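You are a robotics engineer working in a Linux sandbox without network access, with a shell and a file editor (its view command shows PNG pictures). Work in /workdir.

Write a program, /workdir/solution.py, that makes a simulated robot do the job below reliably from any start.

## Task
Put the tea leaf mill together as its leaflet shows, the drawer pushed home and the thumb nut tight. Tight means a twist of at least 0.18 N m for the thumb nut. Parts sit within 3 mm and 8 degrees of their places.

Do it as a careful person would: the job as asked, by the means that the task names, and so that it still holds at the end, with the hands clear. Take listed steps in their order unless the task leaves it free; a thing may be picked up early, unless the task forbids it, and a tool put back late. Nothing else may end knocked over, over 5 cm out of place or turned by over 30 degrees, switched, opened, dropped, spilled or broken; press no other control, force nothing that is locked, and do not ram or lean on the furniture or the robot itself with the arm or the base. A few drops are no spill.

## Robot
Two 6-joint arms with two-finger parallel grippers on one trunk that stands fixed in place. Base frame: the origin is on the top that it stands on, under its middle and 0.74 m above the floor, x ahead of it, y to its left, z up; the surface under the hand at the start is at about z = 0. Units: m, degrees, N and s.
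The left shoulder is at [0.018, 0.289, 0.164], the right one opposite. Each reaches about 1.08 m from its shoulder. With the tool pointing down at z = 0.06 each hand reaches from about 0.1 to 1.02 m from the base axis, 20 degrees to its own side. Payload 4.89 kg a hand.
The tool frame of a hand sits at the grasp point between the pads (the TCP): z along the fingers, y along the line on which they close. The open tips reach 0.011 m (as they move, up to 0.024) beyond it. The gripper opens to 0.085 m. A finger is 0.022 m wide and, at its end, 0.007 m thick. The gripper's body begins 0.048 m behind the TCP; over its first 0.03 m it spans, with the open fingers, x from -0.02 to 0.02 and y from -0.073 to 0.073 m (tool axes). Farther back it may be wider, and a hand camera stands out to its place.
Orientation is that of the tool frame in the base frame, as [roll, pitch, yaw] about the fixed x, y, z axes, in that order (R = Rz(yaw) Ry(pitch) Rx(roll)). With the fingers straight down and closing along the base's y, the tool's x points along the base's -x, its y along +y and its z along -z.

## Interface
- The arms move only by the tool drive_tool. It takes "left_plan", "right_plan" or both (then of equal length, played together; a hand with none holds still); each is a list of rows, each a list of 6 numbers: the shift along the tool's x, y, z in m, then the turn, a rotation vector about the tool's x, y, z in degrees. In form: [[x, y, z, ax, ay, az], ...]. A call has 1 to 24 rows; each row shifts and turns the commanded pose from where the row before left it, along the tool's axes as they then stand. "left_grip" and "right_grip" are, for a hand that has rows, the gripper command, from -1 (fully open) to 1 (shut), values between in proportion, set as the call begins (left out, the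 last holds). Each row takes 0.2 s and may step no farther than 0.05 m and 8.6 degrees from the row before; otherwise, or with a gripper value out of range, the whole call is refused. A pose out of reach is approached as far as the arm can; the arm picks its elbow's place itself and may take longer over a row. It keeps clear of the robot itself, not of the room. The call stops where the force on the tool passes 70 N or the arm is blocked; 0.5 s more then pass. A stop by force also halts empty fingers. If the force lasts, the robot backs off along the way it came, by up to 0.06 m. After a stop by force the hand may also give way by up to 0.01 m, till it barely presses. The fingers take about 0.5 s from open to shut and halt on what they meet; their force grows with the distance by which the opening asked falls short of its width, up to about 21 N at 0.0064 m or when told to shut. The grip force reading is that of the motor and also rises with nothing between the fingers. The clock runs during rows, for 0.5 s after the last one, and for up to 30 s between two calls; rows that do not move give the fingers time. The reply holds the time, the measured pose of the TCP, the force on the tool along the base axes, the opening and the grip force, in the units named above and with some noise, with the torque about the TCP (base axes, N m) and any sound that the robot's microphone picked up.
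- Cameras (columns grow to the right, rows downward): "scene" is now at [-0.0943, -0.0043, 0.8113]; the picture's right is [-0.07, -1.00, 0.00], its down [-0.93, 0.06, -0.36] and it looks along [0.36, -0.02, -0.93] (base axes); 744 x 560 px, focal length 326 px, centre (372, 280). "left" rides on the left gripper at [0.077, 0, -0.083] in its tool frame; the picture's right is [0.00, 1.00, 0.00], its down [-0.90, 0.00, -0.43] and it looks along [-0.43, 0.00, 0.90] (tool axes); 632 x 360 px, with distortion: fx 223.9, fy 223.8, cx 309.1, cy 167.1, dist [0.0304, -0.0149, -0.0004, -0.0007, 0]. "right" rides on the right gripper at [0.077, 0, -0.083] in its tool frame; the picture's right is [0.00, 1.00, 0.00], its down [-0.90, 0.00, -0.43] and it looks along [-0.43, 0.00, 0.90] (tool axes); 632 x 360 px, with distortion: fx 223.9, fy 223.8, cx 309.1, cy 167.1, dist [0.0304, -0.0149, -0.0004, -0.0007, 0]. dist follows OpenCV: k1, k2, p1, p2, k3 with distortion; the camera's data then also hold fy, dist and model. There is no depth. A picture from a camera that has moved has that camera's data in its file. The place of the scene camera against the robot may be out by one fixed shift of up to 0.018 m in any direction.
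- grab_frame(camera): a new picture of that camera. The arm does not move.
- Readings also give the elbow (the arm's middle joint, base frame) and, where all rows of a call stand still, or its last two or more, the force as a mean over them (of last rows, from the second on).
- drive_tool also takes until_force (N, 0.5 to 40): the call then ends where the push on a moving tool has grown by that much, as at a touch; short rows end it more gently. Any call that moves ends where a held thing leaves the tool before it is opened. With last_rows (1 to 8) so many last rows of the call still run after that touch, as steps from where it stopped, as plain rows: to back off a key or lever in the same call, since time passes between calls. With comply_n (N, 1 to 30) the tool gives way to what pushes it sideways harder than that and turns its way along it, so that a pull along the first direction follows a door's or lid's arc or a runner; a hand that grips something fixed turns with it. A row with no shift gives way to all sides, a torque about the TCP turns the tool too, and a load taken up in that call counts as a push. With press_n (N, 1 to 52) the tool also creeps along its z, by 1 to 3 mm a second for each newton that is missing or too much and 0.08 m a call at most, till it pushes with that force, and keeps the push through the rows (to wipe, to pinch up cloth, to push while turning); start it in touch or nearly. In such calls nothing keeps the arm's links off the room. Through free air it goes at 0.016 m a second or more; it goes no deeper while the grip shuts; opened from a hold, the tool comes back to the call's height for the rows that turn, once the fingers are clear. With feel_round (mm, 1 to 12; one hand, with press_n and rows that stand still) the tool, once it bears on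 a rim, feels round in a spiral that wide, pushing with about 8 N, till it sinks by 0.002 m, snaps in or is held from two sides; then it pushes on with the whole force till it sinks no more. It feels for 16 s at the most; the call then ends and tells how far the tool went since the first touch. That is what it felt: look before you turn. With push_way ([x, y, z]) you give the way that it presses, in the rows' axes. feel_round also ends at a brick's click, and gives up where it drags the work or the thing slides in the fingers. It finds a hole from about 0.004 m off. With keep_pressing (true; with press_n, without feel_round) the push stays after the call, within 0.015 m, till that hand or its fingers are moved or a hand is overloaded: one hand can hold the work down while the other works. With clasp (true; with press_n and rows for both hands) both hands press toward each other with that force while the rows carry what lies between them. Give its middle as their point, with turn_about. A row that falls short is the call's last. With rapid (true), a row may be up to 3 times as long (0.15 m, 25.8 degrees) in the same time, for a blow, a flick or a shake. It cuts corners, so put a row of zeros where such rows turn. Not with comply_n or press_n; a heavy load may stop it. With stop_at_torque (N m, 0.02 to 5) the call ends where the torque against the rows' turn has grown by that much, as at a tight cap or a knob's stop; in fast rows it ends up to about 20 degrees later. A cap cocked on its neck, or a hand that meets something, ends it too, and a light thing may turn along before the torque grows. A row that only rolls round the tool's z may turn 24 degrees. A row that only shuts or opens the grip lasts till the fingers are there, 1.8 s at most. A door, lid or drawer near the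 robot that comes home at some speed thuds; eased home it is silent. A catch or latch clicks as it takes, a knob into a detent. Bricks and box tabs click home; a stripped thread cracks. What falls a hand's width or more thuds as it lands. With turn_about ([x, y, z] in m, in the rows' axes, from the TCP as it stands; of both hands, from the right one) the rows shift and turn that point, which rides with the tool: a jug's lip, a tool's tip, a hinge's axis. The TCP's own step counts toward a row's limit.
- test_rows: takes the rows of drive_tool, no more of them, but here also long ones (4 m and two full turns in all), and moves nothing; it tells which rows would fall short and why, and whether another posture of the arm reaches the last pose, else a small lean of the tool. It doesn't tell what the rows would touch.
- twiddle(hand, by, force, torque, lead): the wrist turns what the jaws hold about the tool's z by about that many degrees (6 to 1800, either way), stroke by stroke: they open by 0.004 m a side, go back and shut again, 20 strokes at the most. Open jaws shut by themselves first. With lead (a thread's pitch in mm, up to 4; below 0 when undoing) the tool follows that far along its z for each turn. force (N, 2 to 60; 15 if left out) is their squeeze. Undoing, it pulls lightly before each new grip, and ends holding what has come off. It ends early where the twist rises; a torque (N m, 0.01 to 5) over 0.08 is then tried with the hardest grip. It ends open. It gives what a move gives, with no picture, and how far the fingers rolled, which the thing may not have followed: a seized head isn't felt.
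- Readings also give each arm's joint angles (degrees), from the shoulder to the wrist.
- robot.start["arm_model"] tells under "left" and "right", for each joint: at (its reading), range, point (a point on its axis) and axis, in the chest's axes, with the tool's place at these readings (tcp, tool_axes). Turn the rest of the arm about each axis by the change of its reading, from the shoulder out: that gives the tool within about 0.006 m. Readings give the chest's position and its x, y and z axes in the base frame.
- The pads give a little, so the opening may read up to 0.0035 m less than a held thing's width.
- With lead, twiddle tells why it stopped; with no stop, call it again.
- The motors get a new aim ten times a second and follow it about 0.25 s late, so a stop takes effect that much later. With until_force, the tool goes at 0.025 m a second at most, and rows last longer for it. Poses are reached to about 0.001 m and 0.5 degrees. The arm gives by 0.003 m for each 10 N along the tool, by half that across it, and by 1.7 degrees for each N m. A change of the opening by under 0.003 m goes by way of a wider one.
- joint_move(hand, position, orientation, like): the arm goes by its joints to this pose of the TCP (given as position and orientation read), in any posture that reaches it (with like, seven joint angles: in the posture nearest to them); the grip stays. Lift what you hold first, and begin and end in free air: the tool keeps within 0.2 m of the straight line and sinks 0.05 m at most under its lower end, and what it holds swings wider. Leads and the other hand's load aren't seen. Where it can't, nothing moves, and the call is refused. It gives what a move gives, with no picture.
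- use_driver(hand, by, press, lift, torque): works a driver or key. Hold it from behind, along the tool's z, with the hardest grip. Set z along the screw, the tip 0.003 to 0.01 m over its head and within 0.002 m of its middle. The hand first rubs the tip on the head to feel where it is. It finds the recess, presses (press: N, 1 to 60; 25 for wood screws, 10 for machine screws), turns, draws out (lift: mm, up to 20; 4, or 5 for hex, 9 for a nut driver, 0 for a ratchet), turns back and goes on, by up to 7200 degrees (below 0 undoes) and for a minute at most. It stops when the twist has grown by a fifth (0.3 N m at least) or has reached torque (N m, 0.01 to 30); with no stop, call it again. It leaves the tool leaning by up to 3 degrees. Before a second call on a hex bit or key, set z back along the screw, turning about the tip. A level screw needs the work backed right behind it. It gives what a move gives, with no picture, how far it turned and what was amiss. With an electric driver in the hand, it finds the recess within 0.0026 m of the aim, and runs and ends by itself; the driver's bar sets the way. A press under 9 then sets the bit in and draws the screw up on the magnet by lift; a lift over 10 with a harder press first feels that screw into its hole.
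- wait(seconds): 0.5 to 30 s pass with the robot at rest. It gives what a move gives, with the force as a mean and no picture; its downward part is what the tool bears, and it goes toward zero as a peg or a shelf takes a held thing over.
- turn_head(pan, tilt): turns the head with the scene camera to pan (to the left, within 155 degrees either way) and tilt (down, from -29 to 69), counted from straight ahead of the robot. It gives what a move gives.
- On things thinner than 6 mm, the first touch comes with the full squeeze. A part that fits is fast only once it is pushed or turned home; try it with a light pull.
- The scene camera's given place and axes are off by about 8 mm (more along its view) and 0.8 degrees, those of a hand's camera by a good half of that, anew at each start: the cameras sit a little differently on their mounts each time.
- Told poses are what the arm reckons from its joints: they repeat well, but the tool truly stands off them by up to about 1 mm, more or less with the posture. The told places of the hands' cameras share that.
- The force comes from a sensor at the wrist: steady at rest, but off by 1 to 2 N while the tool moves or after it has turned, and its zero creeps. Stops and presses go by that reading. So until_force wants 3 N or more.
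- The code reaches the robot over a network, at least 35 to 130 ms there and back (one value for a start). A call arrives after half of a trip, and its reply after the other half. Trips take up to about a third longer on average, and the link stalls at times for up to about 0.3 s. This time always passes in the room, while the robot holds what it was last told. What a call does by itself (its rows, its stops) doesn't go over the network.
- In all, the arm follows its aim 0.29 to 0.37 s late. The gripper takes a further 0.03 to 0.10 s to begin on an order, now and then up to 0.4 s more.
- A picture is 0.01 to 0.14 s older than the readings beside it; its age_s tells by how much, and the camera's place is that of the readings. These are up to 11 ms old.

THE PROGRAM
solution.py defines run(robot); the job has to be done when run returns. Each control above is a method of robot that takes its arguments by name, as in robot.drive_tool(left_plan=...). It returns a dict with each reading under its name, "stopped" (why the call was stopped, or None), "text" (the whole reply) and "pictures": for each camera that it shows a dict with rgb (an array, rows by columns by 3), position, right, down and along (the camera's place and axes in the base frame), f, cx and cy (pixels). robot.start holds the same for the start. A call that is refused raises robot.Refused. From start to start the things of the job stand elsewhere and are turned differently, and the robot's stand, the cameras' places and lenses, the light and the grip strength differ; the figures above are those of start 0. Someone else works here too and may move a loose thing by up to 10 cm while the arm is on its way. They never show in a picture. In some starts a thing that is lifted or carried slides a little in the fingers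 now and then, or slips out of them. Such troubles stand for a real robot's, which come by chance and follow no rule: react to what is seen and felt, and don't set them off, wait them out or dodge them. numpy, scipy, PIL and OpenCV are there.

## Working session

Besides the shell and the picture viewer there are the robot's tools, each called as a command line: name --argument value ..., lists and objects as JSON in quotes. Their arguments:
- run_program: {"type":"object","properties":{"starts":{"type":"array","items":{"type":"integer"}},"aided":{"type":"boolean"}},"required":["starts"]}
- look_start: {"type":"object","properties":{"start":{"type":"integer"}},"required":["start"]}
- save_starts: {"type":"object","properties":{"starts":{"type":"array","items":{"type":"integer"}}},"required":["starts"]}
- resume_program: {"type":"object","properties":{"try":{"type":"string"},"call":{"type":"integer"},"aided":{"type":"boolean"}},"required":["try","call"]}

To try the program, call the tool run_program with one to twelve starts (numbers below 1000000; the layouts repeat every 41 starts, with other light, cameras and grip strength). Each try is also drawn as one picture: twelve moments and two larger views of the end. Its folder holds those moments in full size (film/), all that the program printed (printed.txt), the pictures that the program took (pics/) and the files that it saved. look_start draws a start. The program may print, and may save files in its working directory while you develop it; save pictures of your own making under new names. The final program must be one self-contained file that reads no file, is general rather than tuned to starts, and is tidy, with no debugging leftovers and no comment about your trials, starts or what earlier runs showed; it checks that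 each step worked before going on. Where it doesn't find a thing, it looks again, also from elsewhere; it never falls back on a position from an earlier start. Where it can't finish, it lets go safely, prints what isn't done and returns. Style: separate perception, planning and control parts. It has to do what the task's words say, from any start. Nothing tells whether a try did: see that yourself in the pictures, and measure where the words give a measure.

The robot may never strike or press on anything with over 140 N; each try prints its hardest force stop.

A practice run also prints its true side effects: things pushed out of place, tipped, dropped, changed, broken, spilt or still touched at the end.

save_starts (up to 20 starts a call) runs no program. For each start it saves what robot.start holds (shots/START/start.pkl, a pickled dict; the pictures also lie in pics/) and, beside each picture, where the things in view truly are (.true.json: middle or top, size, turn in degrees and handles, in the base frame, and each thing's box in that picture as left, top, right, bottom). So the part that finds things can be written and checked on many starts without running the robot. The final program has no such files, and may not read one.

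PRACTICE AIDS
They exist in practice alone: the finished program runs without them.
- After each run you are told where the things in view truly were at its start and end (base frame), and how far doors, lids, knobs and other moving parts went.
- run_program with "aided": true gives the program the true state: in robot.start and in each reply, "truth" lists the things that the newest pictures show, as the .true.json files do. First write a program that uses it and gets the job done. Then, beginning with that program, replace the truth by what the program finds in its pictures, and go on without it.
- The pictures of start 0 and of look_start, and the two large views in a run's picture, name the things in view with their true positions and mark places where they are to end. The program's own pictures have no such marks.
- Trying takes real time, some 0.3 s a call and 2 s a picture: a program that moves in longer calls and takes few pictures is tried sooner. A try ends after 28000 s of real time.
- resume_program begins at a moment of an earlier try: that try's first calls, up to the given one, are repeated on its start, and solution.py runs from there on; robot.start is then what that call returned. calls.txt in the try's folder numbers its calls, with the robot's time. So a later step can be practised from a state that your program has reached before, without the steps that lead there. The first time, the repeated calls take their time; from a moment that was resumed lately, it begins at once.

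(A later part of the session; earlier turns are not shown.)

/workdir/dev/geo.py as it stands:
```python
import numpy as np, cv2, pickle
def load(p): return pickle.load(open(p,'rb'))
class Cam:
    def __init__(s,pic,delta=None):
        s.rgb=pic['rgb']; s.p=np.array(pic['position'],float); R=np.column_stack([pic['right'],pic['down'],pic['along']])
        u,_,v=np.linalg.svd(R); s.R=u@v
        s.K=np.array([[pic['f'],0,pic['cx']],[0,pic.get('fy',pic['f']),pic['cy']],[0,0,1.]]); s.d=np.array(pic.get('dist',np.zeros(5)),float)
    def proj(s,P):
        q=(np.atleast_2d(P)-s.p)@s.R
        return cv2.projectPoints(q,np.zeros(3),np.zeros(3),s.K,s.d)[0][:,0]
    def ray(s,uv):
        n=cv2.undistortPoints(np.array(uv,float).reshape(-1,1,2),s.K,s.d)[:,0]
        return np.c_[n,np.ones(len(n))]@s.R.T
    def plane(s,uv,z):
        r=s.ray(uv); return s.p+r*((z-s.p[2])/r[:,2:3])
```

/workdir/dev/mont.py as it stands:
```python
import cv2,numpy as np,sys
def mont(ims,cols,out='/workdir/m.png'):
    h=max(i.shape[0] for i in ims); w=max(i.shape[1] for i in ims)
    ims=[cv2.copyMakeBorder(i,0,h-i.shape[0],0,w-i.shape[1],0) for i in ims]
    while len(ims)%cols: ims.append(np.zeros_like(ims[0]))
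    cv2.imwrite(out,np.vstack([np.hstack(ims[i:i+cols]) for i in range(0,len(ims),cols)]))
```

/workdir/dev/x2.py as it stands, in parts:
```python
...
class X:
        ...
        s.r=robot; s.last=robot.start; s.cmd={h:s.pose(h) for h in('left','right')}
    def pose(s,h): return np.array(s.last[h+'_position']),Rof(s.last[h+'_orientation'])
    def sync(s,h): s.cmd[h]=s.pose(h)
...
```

View /workdir/m.png

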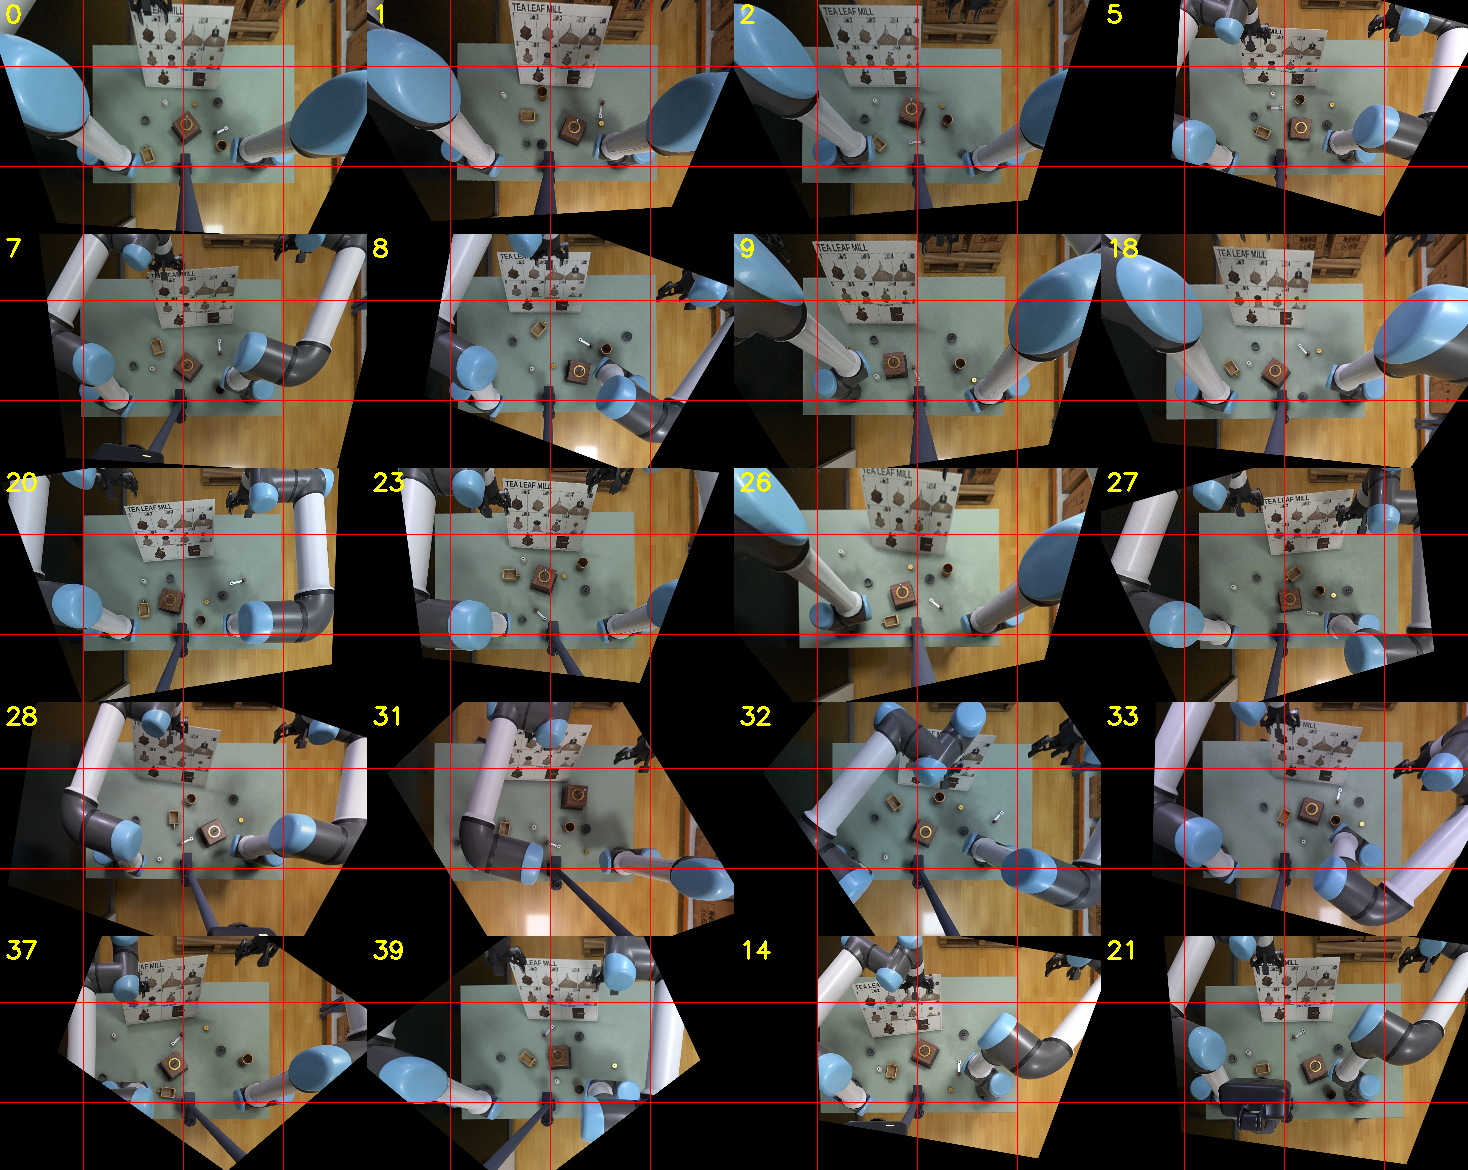

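```bash
cd /workdir; cat > dev/kin0.py <<'E'
import numpy as np
def ik(side,p,yaw):
    s=1 if side=='left' else -1
    b=np.array([0.06,0.42*s]); d=p[:2]-b; rho=np.hypot(*d)
    phi=np.arctan2(d[1],d[0])+s*np.arcsin(0.134/rho); rad=np.sqrt(rho**2-0.134**2)
    w=np.array([rad-0.1,p[2]+0.242-0.164]); D=np.hypot(*w)
    j2=np.arctan2(w[0],w[1])-np.arccos((0.425**2+D*D-0.392**2)/(2*0.425*D))
    j4=np.pi-np.arccos((0.425**2+0.392**2-D*D)/(2*0.425*0.392))
    f=np.array([np.cos(phi),np.sin(phi)]); n=s*np.array([np.sin(phi),-np.cos(phi)])
    return np.degrees([phi,j2,j4]), b+f*0.425*np.sin(j2)+0.007*n, b+f*w[0]+0.007*n, n
if __name__=='__main__':
    for p in [(0.3476,0.5144,0.3434),(0.3453,0.5045,0.3428),(0.3389,0.5078,0.3283)]:
        print(ik('left',np.array(p),0))
E
python3 dev/kin0.py; cat > dev/edges.py <<'E'
import sys,json; sys.path.insert(0,'dev')
from geo import *
out={}
for s in range(40):
    d=load(f'shots/{s}/start.pkl'); res=[]
    for cn in('scene','left','right'):
        c=Cam(d['pictures'][cn]); im=cv2.GaussianBlur(c.rgb.astype(np.float32)+4,(0,0),1)
        xs=np.arange(-0.2,0.9,0.004); ys=np.arange(-0.9,0.9,0.004)
        X,Y=np.meshgrid(xs,ys,indexing='ij'); P=np.c_[X.ravel(),Y.ravel(),0*X.ravel()]
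        ok=(((P-c.p)@c.R)[:,2]/np.linalg.norm(P-c.p,axis=1)>0.5).reshape(X.shape)
        uv=c.proj(P).reshape(X.shape+(2,)).astype(np.float32)
        r=cv2.remap(im,uv[...,0],uv[...,1],cv2.INTER_LINEAR)+1e-3
        a=np.log(r[...,1]/r[...,0]); b=np.log(r[...,1]/r[...,2])
        m=(a>0.05)&(a<0.35)&(b>-0.03)&(b<0.3)&(r[...,1]>55)&ok
        m=cv2.morphologyEx(m.astype(np.uint8),cv2.MORPH_OPEN,np.ones((5,5)))>0
        cy=np.where(m.sum(0)>10)[0]; cx=np.where(m.sum(1)>10)[0]
        if len(cy): res.append('%s y %.3f %.3f x %.3f %.3f'%(cn[0],ys[cy[0]],ys[cy[-1]],xs[cx[0]],xs[cx[-1]]))
        if cn=='scene': out[s]=(ys[cy[0]],ys[cy[-1]])
    print(s,' | '.join(res[:2]))
E
python3 dev/edges.py
```

```text
(array([ 44.44707419, -30.63984589, 112.46574109]), array([-0.08972629,  0.26333068]), array([0.18727848, 0.53503998]), array([ 0.70025011, -0.7138976 ]))
(array([ 43.26393973, -31.48403219, 112.92125221]), array([-0.09683534,  0.26277941]), array([0.18543883, 0.52844592]), array([ 0.68536018, -0.72820425]))
(array([ 44.75100739, -32.6236958 , 115.53832445]), array([-0.09779065,  0.2537181 ]), array([0.17847124, 0.52758925]), array([ 0.70402721, -0.710173  ]))
0 s y -0.660 0.548 x -0.096 0.896 | l y -0.384 0.544 x 0.396 0.860
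1 s y -0.632 0.560 x -0.080 0.740 | l y -0.600 0.544 x 0.392 0.732
2 s y -0.496 0.692 x -0.096 0.720 | l y -0.152 0.692 x 0.456 0.896
3 s y -0.512 0.496 x -0.092 0.724 | l y -0.500 0.700 x 0.388 0.744
4 s y -0.464 0.584 x -0.088 0.728 | l y -0.272 0.596 x 0.428 0.736
5 s y -0.612 0.568 x -0.040 0.768 | l y -0.324 0.556 x 0.400 0.744
6 s y -0.592 0.604 x -0.068 0.724 | l y -0.164 0.592 x 0.396 0.732
7 s y -0.584 0.620 x -0.092 0.732 | l y -0.488 0.600 x 0.404 0.736
8 s y -0.628 0.564 x -0.068 0.752 | l y -0.640 0.548 x 0.396 0.740
9 s y -0.516 0.688 x -0.084 0.740 | l y 0.160 0.704 x 0.392 0.740
10 s y -0.640 0.240 x -0.084 0.732 | l y -0.636 0.548 x 0.324 0.724
11 s y -0.576 0.624 x -0.016 0.784 | l y -0.524 0.592 x 0.376 0.740
12 s y -0.536 0.588 x -0.072 0.736 | l y -0.596 0.600 x 0.296 0.736
13 s y -0.468 0.420 x -0.052 0.384 | l y -0.528 0.592 x 0.360 0.744
14 s y -0.596 0.584 x -0.056 0.752 | l y -0.588 0.492 x 0.324 0.732
15 s y -0.608 0.512 x -0.088 0.728 | l y -0.476 0.500 x 0.364 0.732
16 s y -0.500 0.560 x -0.084 0.724 | l y -0.408 0.548 x 0.372 0.728
17 s y -0.472 0.492 x -0.064 0.740 | l y -0.432 0.496 x 0.376 0.740
18 s y -0.476 0.712 x -0.108 0.696 | l y -0.388 0.692 x 0.468 0.740
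19 s y -0.596 0.596 x -0.076 0.748 | l y -0.400 0.596 x 0.340 0.732
20 s y -0.584 0.600 x -0.092 0.720 | l y -0.356 0.604 x 0.416 0.736
21 s y -0.704 0.476 x -0.096 0.712 | l y -0.552 0.484 x 0.404 0.740Traceback (most recent call last):
  File "/workdir/dev/edges.py", line 18, in <module>
    if cn=='scene': out[s]=(ys[cy[0]],ys[cy[-1]])
                               ~~^^^
IndexError: index 0 is out of bounds for axis 0 with size 0
```

```bash
mkdir -p /workdir/src; cd /workdir; cat > src/a_geometry.py <<'E'
import itertools
from dataclasses import dataclass, field

import cv2
import numpy as np
from scipy.spatial.transform import Rotation

# =============================================================================
# Geometry: frames and shapes
# =============================================================================

UP = np.array([0.0, 0.0, 1.0])


def unit(v):
    return v / np.maximum(np.linalg.norm(v, axis=-1, keepdims=True), 1e-12)


def wrap(degrees):
    return (degrees + 180.0) % 360.0 - 180.0


def heading(degrees):
    """The level unit vector at this azimuth."""
    a = np.radians(degrees)
    return np.stack([np.cos(a), np.sin(a), np.zeros_like(a)], axis=-1)


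def azimuth(v):
    return np.degrees(np.arctan2(v[..., 1], v[..., 0]))


class Frame:
    """A rigid transform: a position and axes (the columns of R)."""

    def __init__(self, p=(0.0, 0.0, 0.0), R=None):
        self.p = np.array(p, float)
        self.R = np.eye(3) if R is None else np.array(R, float)

    @staticmethod
    def upright(x, y, z=0.0, yaw=0.0):
        return Frame((x, y, z), Rotation.from_euler("z", yaw, degrees=True).as_matrix())

    @staticmethod
    def twist(v):
        """From a shift (m) and a rotation vector (rad)."""
        return Frame(v[:3], cv2.Rodrigues(np.array(v[3:], float))[0])

    def __mul__(self, other):
        return Frame(self.p + self.R @ other.p, self.R @ other.R)

    def __call__(self, points):
        return np.asarray(points) @ self.R.T + self.p

    def local(self, points):
        return (np.asarray(points) - self.p) @ self.R

    def inverse(self):
        return Frame(-self.p @ self.R, self.R.T)

    @property
    def yaw(self):
        return float(azimuth(self.R[:, 0]))

    @property
    def lean(self):
        return float(np.degrees(np.arccos(np.clip(self.R[2, 2], -1.0, 1.0))))


class Shape:
    """A closed triangle mesh with a material on each face."""

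    CREASE = np.cos(np.radians(35.0))

    def __init__(self, vertices, faces, materials):
        self.vertices = np.array(vertices, float)
        self.faces = np.array(faces, int)
        self.materials = np.array(materials)
        a, b, c = self.vertices[self.faces].transpose(1, 0, 2)
        cross = np.cross(b - a, c - a)
        self.areas = np.linalg.norm(cross, axis=1) / 2
        self.normals = unit(cross)
        owner = {(f[i], f[(i + 1) % 3]): n for n, f in enumerate(self.faces.tolist()) for i in range(3)}
        edges = np.array([(i, j, n, owner[j, i]) for (i, j), n in owner.items() if i < j])
        bend = np.sum(self.normals[edges[:, 2]] * self.normals[edges[:, 3]], axis=1)
        edges, bend = edges[bend < 0.99999], bend[bend < 0.99999]
        self.edge_ends, self.edge_faces = edges[:, :2], edges[:, 2:]
        self.creased = bend < self.CREASE

    def __add__(self, other):
        return Shape(np.vstack([self.vertices, other.vertices]),
                     np.vstack([self.faces, other.faces + len(self.vertices)]),
                     np.concatenate([self.materials, other.materials]))

    def at(self, frame):
        return Shape(frame(self.vertices), self.faces, self.materials)


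def sweep(loops, material, hollow):
    """Joins loops of equal length: up the outside, then (if hollow) down the inside."""
    loops = np.array(loops, float)
    count, n = loops.shape[:2]
    faces = []
    for k in range(count if hollow else count - 1):
        low, high = k * n, (k + 1) % count * n
        for i in range(n):
            j = (i + 1) % n
            faces += [(low + i, low + j, high + j), (low + i, high + j, high + i)]
    if not hollow:
        top = (count - 1) * n
        for i in range(1, n - 1):
            faces += [(0, i + 1, i), (top, top + i, top + i + 1)]
    return Shape(loops.reshape(-1, 3) / 1000, faces, [material] * len(faces))


def lathe(material, profile, hollow=True, sides=32):
    """A body of revolution from (radius, height) pairs in mm."""
    rim = heading(np.arange(sides) * 360.0 / sides)
    return sweep([rim * r + UP * z for r, z in profile], material, hollow)


def rectangle(x0, x1, y0, y1, z):
    return [(x0, y0, z), (x1, y0, z), (x1, y1, z), (x0, y1, z)]


def block(material, x0, x1, y0, y1, z0, z1):
    """A box with these bounds in mm."""
    return sweep([rectangle(x0, x1, y0, y1, z0), rectangle(x0, x1, y0, y1, z1)], material, False)


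def square(half, z):
    return rectangle(-half, half, -half, half, z)
E
cat > dev/fit0.py <<'E'
import sys,pickle; sys.path.insert(0,'src'); sys.path.insert(0,'dev')
from a_geometry import *
from mont import mont
from scipy.optimize import least_squares
def load(p): return pickle.load(open(p,'rb'))
class View:
    def __init__(s,pic):
        s.rgb=pic['rgb']; u,_,v=np.linalg.svd(np.column_stack([pic['right'],pic['down'],pic['along']]))
        s.told=Frame(pic['position'],u@v); s.frame=s.told
        s.f=np.array([pic['f'],pic.get('fy',pic['f'])]); s.c=np.array([pic['cx'],pic['cy']]); s.d=np.array(pic.get('dist',np.zeros(5)),float)
        s.tone=np.sqrt(s.rgb.astype(np.float32)+8)
    def pix(s,q):
        xy=q[:,:2]/np.maximum(q[:,2:],1e-3); x,y=xy.T; r2=np.minimum(x*x+y*y,4); k1,k2,p1,p2,k3=s.d
        g=1+r2*(k1+r2*(k2+r2*k3))
        return np.c_[x*g+2*p1*x*y+p2*(r2+2*x*x),y*g+p1*(r2+2*y*y)+2*p2*x*y]*s.f+s.c
    def project(s,P): return s.pix(s.frame.local(P))
def hidden(q,tri):
    a,b,c=tri.transpose(1,0,2); n=np.cross(b-a,c-a); off=np.sum(n*a,1); k=off<0; a,b,c,n,off=a[k],b[k],c[k],n[k],off[k]
    d=unit(q); ins=(d@np.cross(a,b).T<=0)&(d@np.cross(b,c).T<=0)&(d@np.cross(c,a).T<=0)
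    t=off/np.minimum(d@n.T,-1e-15)
    return (ins&(t>0)&(t<np.linalg.norm(q,axis=1)[:,None]-0.0008)).any(1)
def outline(v,shape,pose,step=2.5):
    T=v.frame.inverse()*pose; V=T(shape.vertices); front=np.sum((shape.normals@T.R.T)*V[shape.faces[:,0]],1)<0
    f=front[shape.edge_faces]; k=(f[:,0]!=f[:,1])|(f.all(1)&shape.creased); E=shape.edge_ends[k]
    L=np.linalg.norm(v.pix(V[E[:,0]])-v.pix(V[E[:,1]]),axis=1); n=np.clip(np.round(L/step),1,60).astype(int)
    idx=np.repeat(np.arange(len(E)),n); t=np.concatenate([(np.arange(m)+.5)/m for m in n])[:,None]; E=E[idx]
    q=V[E[:,0]]*(1-t)+V[E[:,1]]*t; uv=v.pix(q); tg=unit(v.pix(q+1e-4*unit(V[E[:,1]]-V[E[:,0]]))-uv)
    h,w=v.rgb.shape[:2]
    ok=~hidden(q,V[shape.faces])&(uv[:,0]>5)&(uv[:,0]<w-5)&(uv[:,1]>5)&(uv[:,1]<h-5)&(q[:,2]>0.02)
    ok&=~((uv[:,1]>205)&(np.abs(uv[:,0]-305)>75))&(uv[:,1]<340)
    return E[ok],t[ok],uv[ok],tg[ok]
def search(v,uv,tg,rng):
    nm=np.c_[-tg[:,1],tg[:,0]]; s=np.arange(-rng-1,rng+1.01,0.25)
    prof=0
    for a in(-1,0,1):
        P=(uv[:,None]+a*tg[:,None]+s[None,:,None]*nm[:,None]).astype(np.float32)
        prof=prof+cv2.remap(v.tone,P[...,0],P[...,1],cv2.INTER_CUBIC)/3
    g=np.linalg.norm(prof[:,6:]-prof[:,:-6],axis=2); s=s[3:-3]
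    pk=(g[:,1:-1]>=g[:,2:])&(g[:,1:-1]>g[:,:-2]); sc=np.where(pk,np.minimum(g[:,1:-1],2)*np.exp(-.5*(s[1:-1]/(rng*.7))**2),0)
    i=sc.argmax(1)+1; r=np.arange(len(i)); a,b,c=g[r,i-1],g[r,i],g[r,i+1]
    off=s[i]+0.25*0.5*(a-c)/np.minimum(a-2*b+c,-1e-6).clip(None,-1e-6)
    st=np.where(sc.max(1)>0,b,0)
    return uv+nm*np.where(st>0,off,0)[:,None],nm,st
def draw(v,uv,k=3,pad=15,st=None,box=None):
    x0,y0=np.maximum(uv.min(0)-pad,0).astype(int); x1,y1=(uv.max(0)+pad).astype(int)
    im=cv2.resize((255*(v.rgb[y0:y1,x0:x1,::-1]/255.)**.7).astype(np.uint8),None,fx=k,fy=k,interpolation=cv2.INTER_CUBIC)
    for i,p in enumerate((uv-[x0,y0]+.5)*k-.5): cv2.circle(im,tuple(int(round(x)) for x in p),1,(0,255,0) if st is None or st[i]>0.4 else (0,0,255),-1)
    return im
def bundle(items,dims,free,delta,freecam=True,ranges=(8,5,3,2,1.5,1.5)):
    """items: list of (view, builder, posekey); dims: dict holding dims and poses"""
    for rng in ranges:
        obs=[]
        for v,build,pk in items:
            v.frame=v.told*Frame.twist(delta); sh=build(dims); pose=Frame.upright(dims[pk+'x']/1e3,dims[pk+'y']/1e3,dims.get(pk+'z',0)/1e3,dims[pk+'a'])
            E,t,uv,tg=outline(v,sh,pose); tp,nm,st=search(v,uv,tg,rng); k=st>0.4
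            obs.append((E[k],t[k],tp[k],nm[k],np.sqrt(np.minimum(st[k],1.5))))
        def res(x):
            d=dict(dims); d.update(zip(free,x[6:])); D=Frame.twist(x[:6]/1e3); out=[]; cache={}
            for (v,build,pk),(E,t,tp,nm,w) in zip(items,obs):
                if build not in cache: cache[build]=build(d).vertices
                V=Frame.upright(d[pk+'x']/1e3,d[pk+'y']/1e3,d.get(pk+'z',0)/1e3,d[pk+'a'])(cache[build])
                out.append(w*np.sum((v.pix((v.told*D).local(V[E[:,0]]*(1-t)+V[E[:,1]]*t))-tp)*nm,1))
            return np.concatenate(out+[(x-x0)*np.r_[[0.05 if freecam else 1e3]*6,[0.3]*len(free)]])
        x0=np.r_[delta*1e3,[dims[k] for k in free]]
        r=least_squares(res,x0,loss='cauchy',f_scale=max(0.3,rng/5),diff_step=None,max_nfev=12)
        delta=r.x[:6]/1e3; dims.update(zip(free,r.x[6:]))
    print('delta mm,mrad',np.round(delta*1e3,2),'rms',np.sqrt(np.median(r.fun**2)),len(r.fun)); print({k:round(float(dims[k]),2) for k in free})
    return delta
def show(items,dims,delta,cols=3,k=2):
    ims=[]
    for v,build,pk in items:
        v.frame=v.told*Frame.twist(delta); pose=Frame.upright(dims[pk+'x']/1e3,dims[pk+'y']/1e3,dims.get(pk+'z',0)/1e3,dims[pk+'a'])
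        E,t,uv,tg=outline(v,build(dims),pose,step=3); st=search(v,uv,tg,1.5)[2]; ims.append(draw(v,uv,k,st=st))
    mont(ims,cols)
E
cat > dev/fit_mill.py <<'E'
from fit0 import *
D=dict(mx=235,my=-7,ma=38,pl=66,plz=12,bd=52,bz=50,tp=56,tz=75,sl=29,co=34,ci=27.5,cz=80,sr=5,sz=148,sq=4,qz=158,tr=3,ez=170)
def mill(d):
    g=d.get
    return (block('iron',-g('pl'),g('pl'),-g('pl'),g('pl'),0,g('plz'))+block('w',-g('bd'),-g('sl'),-g('bd'),g('bd'),g('plz'),g('bz'))+block('w',g('sl'),g('bd'),-g('bd'),g('bd'),g('plz'),g('bz'))
      +block('w',-g('sl'),g('sl'),30,g('bd')-.1,g('plz'),g('bz'))
      +block('w',-g('tp'),g('tp'),-g('tp'),g('tp'),g('bz'),g('tz'))+lathe('b',[(g('co'),g('tz')),(g('co'),g('cz')),(g('ci'),g('cz')),(g('ci'),g('tz'))],sides=48)
      +lathe('s',[(g('sr'),g('tz')),(g('sr'),g('sz'))],False,16)+block('s',-g('sq'),g('sq'),-g('sq'),g('sq'),g('sz'),g('qz'))+lathe('s',[(g('tr'),g('qz')),(g('tr'),g('ez'))],False,16))
if __name__=='__main__':
    fs=['runs/007_start0/%s.pkl'%n for n in 'cal0 cal1 cal3 cal4 side0 side1 side2 side3 side4'.split()]+['runs/005_start0/%s.pkl'%n for n in 'mill0 mill1 mill2 front0'.split()]
    items=[(View(load(f)['pic']),mill,'m') for f in fs]
    delta=bundle(items,D,['mx','my','ma','tp','co','ci'],np.zeros(6),ranges=(10,8,5))
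    delta=bundle(items,D,[k for k in D if k not in('tz',)],delta)
    show([items[i] for i in (0,4,5,6,8,10)],D,delta)
    pickle.dump((D,delta),open('dev/mill_fit.pkl','wb'))
E
time python3 dev/fit_mill.py
```

```text
delta mm,mrad [ 1.83 -0.81 10.26 -5.02  6.48  2.9 ] rms 0.7053154492538114 8354
{'mx': 234.01, 'my': -7.41, 'ma': 37.84, 'tp': 55.11, 'co': 32.73, 'ci': 25.4}
delta mm,mrad [ 1.69 -0.47 10.51 -5.19  7.18  2.64] rms 0.41919997228676953 7839
{'mx': 233.96, 'my': -7.26, 'ma': 37.8, 'pl': 65.41, 'plz': 10.95, 'bd': 52.66, 'bz': 50.83, 'tp': 55.14, 'sl': 29.1, 'co': 32.92, 'ci': 25.49, 'cz': 81.57, 'sr': 5.18, 'sz': 148.09, 'sq': 3.63, 'qz': 157.87, 'tr': 2.73, 'ez': 170.62}
real	0m20.395s
user	0m30.074s
sys	0m0.224s
```

View /workdir/m.png

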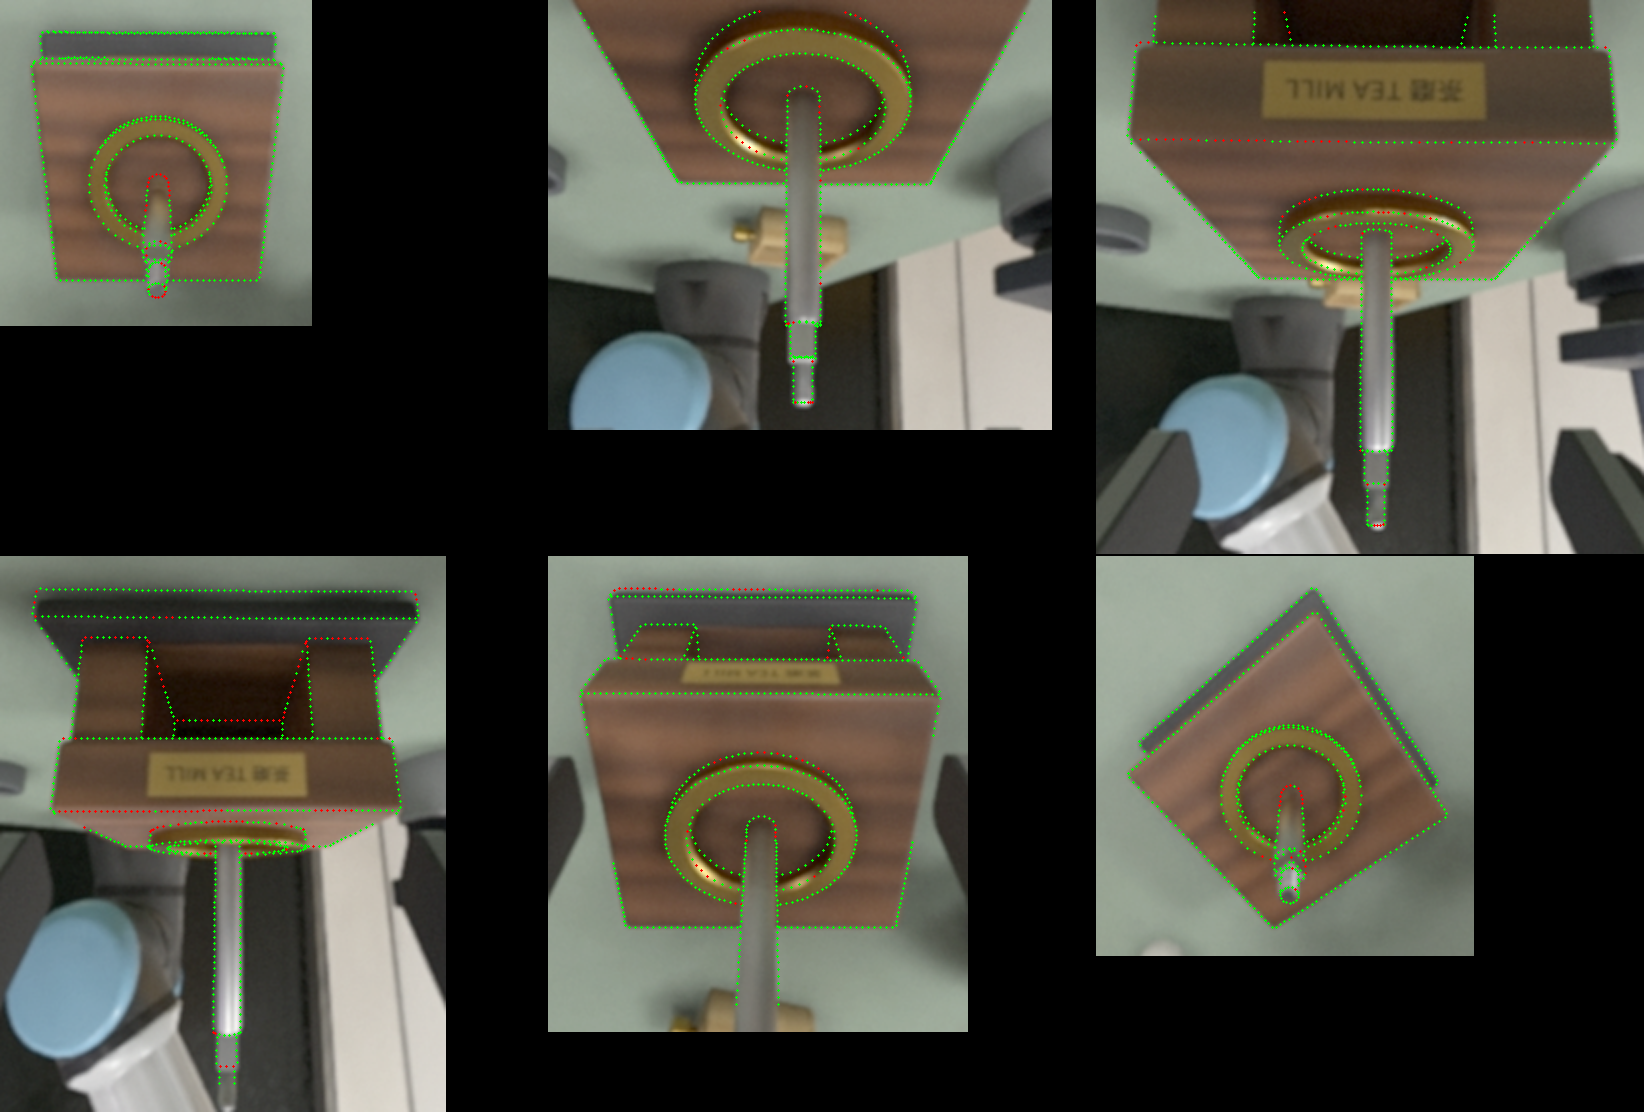

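```bash
cd /workdir; cat > dev/fit_parts.py <<'E'
from fit0 import *
_,delta=load('dev/mill_fit.pkl')
def V(*fs): return [View(load('runs/%s.pkl'%f)['pic']) for f in fs]
def lid(d):
    g=d.get; return lathe('i',[(g('lip'),0),(g('lip'),g('z1')),(g('r'),g('z1')),(g('r'),g('z2')),(g('k'),g('z3')),(g('k'),g('z4')),(g('h'),g('z4')),(g('h'),0)])
def nut(d):
    g=d.get; return lathe('b',[(g('r'),0),(g('r'),g('z')),(g('h'),g('z')),(g('h'),0)])
def hopper(d):
    g=d.get; return lathe('b',[(g('r0'),0),(g('r0'),g('z0')),(g('r1'),g('z1')),(g('r1'),g('z')),(g('h1'),g('z')),(g('h0'),g('z0')),(g('h0'),0)])
def crank(d):
    g=d.get
    return (sweep([square(g('s'),0),square(g('s'),g('z')),square(g('h'),g('z')),square(g('h'),0)],'s',True)+block('s',g('s'),g('L')+3,-g('w'),g('w'),g('b0'),g('b1'))
     +lathe('w',[(g('k0'),g('kz0')),(g('k'),g('kz1')),(g('k'),g('kz2')),(g('k2'),g('kz3'))],False,16).at(Frame((g('L')/1e3,0,0))))
ims=[]
for build,D,vs,free in [
  (lid,dict(px=393,py=-193,pa=0,lip=25,z1=5,r=29,z2=8,k=12,z3=12,z4=22.5,h=5.5),V('005_start0/lid0','005_start0/lid1','005_start0/lid2','006_start0/grip10','006_start0/grip3'),None),
  (nut,dict(px=382,py=-55,pa=0,r=14,z=15,h=3),V('005_start0/nut0','005_start0/nut1','005_start0/nut2','007_start0/side3'),None),
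  (hopper,dict(px=130,py=-204,pa=0,r0=27,z0=15,r1=29,z1=35,z=50,h1=27,h0=25),V('005_start0/hopper0','005_start0/hopper1','005_start0/hopper2','005_start0/crank2'),None),
  (crank,dict(px=226+36*np.cos(np.radians(-65)),py=-206+36*np.sin(np.radians(-65)),pa=115,s=11,z=10,h=4.2,L=72,w=6,b0=0,b1=4,k0=6,kz0=8,k=10,kz1=16,kz2=28,k2=6,kz3=35),V('005_start0/crank0','005_start0/crank1','005_start0/crank2','006_start0/grip10'),None)]:
    items=[(v,build,'p') for v in vs]
    bundle(items,D,['px','py']+(['pa'] if build is crank else []),delta,False,ranges=(6,4))
    bundle(items,D,[k for k in D if k!='pa' or build is crank],delta,False,ranges=(4,3,2,1.5))
    for v,b,pk in items[:4]:
        v.frame=v.told*Frame.twist(delta); pose=Frame.upright(D['px']/1e3,D['py']/1e3,0,D['pa'])
        E,t,uv,tg=outline(v,build(D),pose,step=3); st=search(v,uv,tg,1.5)[2]; ims.append(draw(v,uv[::2],3 if build is not crank else 2,pad=8,st=st[::2])[:330,:380])
mont(ims,4)
E
time python3 dev/fit_parts.py | grep -v delta
```

```text
Traceback (most recent call last):
  File "/workdir/dev/fit_parts.py", line 21, in <module>
    bundle(items,D,['px','py']+(['pa'] if build is crank else []),delta,False,ranges=(6,4))
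    ~~~~~~^^^^^^^^^^^^^^^^^^^^^^^^^^^^^^^^^^^^^^^^^^^^^^^^^^^^^^^^^^^^^^^^^^^^^^^^^^^^^^^^^
  File "/workdir/dev/fit0.py", line 55, in bundle
    E,t,uv,tg=outline(v,sh,pose); tp,nm,st=search(v,uv,tg,rng); k=st>0.4
                                           ~~~~~~^^^^^^^^^^^^^
  File "/workdir/dev/fit0.py", line 37, in search
    prof=prof+cv2.remap(v.tone,P[...,0],P[...,1],cv2.INTER_CUBIC)/3
              ~~~~~~~~~^^^^^^^^^^^^^^^^^^^^^^^^^^^^^^^^^^^^^^^^^^
cv2.error: OpenCV(4.12.0) /io/opencv/modules/imgproc/src/imgwarp.cpp:1703: error: (-215:Assertion failed) !_map1.empty() in function 'remap'


real	0m0.611s
user	0m0.655s
sys	0m0.140s
```

View /workdir/m.png

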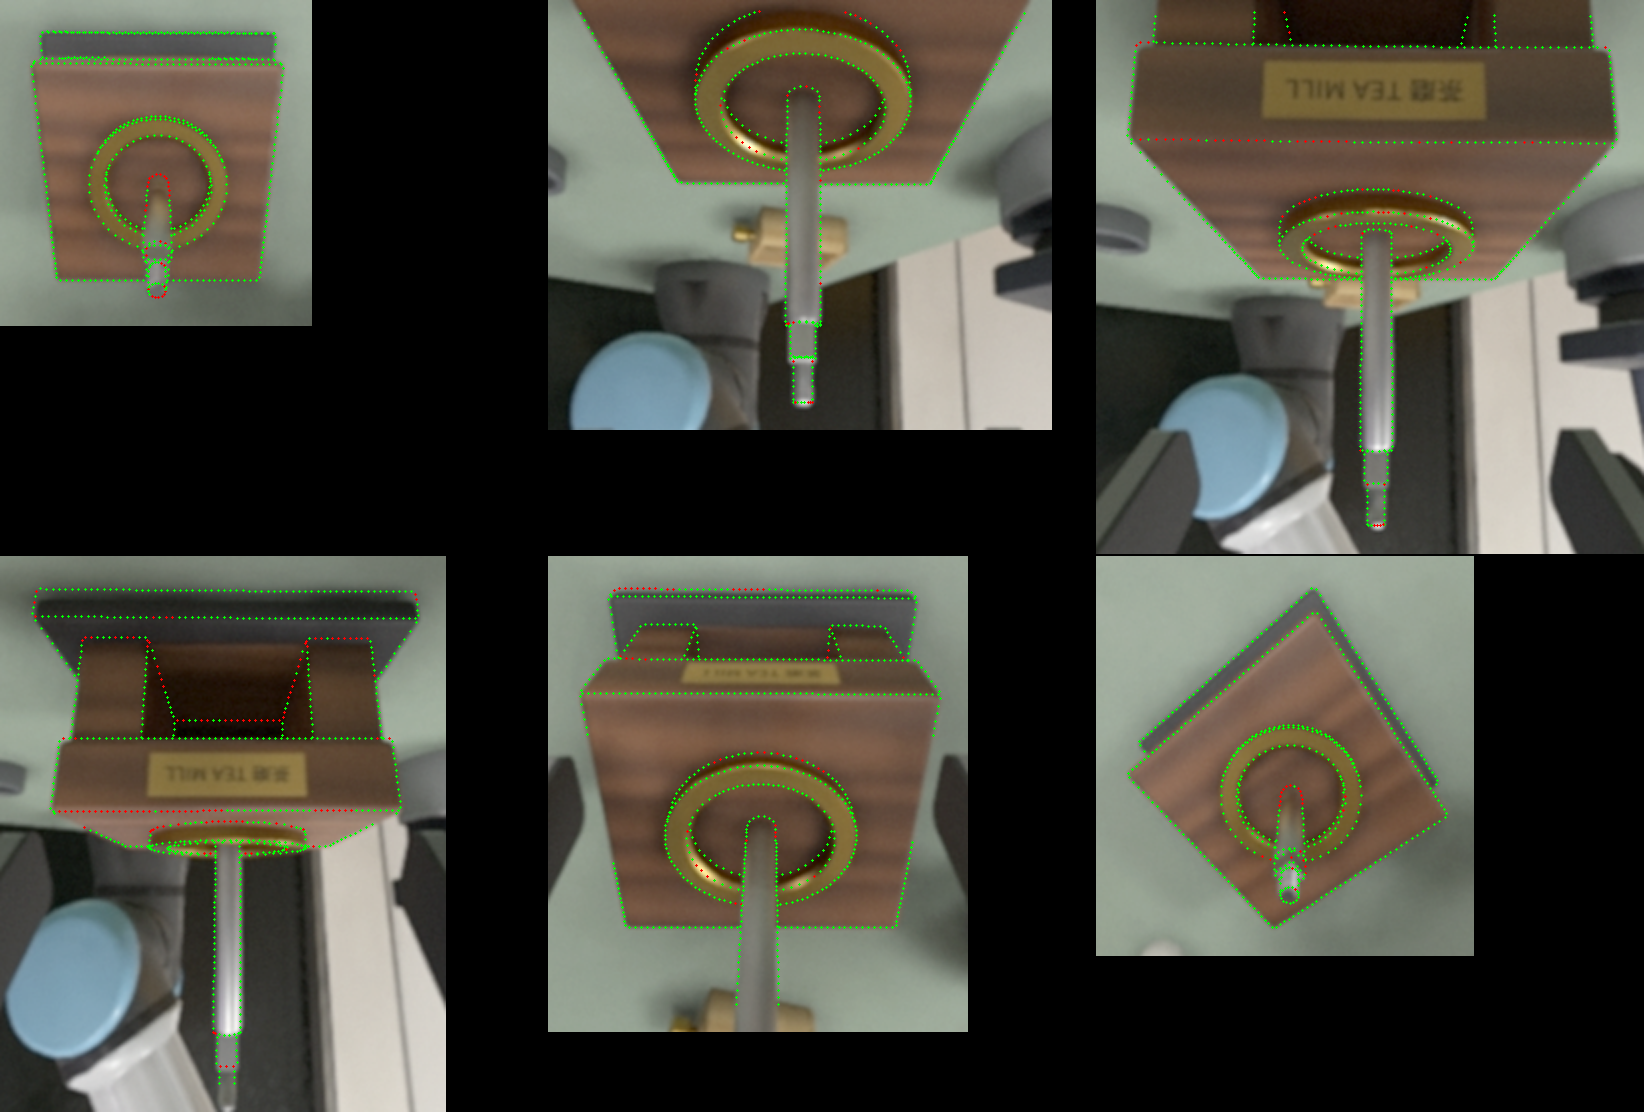

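```bash
cd /workdir; sed -i "s/,'006_start0\/grip10','006_start0\/grip3')/)/" dev/fit_parts.py; python3 dev/fit_parts.py 2>&1| grep -v delta && python3 -c "
import cv2; im=cv2.imread('m.png'); cv2.imwrite('m.png',cv2.resize(im,None,fx=0.8,fy=0.8,interpolation=cv2.INTER_AREA))"
```

```text
{'px': 393.41, 'py': -193.63}
{'px': 393.26, 'py': -193.7, 'lip': 23.46, 'z1': 5.8, 'r': 28.88, 'z2': 10.62, 'k': 10.98, 'z3': 12.0, 'z4': 23.34, 'h': 5.03}
{'px': 382.07, 'py': -55.3}
{'px': 382.17, 'py': -55.05, 'r': 13.19, 'z': 15.1, 'h': 2.92}
{'px': 129.83, 'py': -204.21}
{'px': 129.91, 'py': -204.56, 'r0': 27.0, 'z0': 18.94, 'r1': 28.96, 'z1': 50.6, 'z': 50.59, 'h1': 27.16, 'h0': 25.93}
{'px': 241.31, 'py': -238.13, 'pa': 116.07}
{'px': 241.17, 'py': -239.2, 'pa': 115.22, 's': 9.81, 'z': 11.02, 'h': 4.08, 'L': 71.75, 'w': 5.83, 'b0': 5.34, 'b1': 5.33, 'k0': 7.59, 'kz0': 6.19, 'k': 10.44, 'kz1': 15.53, 'kz2': 30.76, 'k2': 8.18, 'kz3': 35.55}
```

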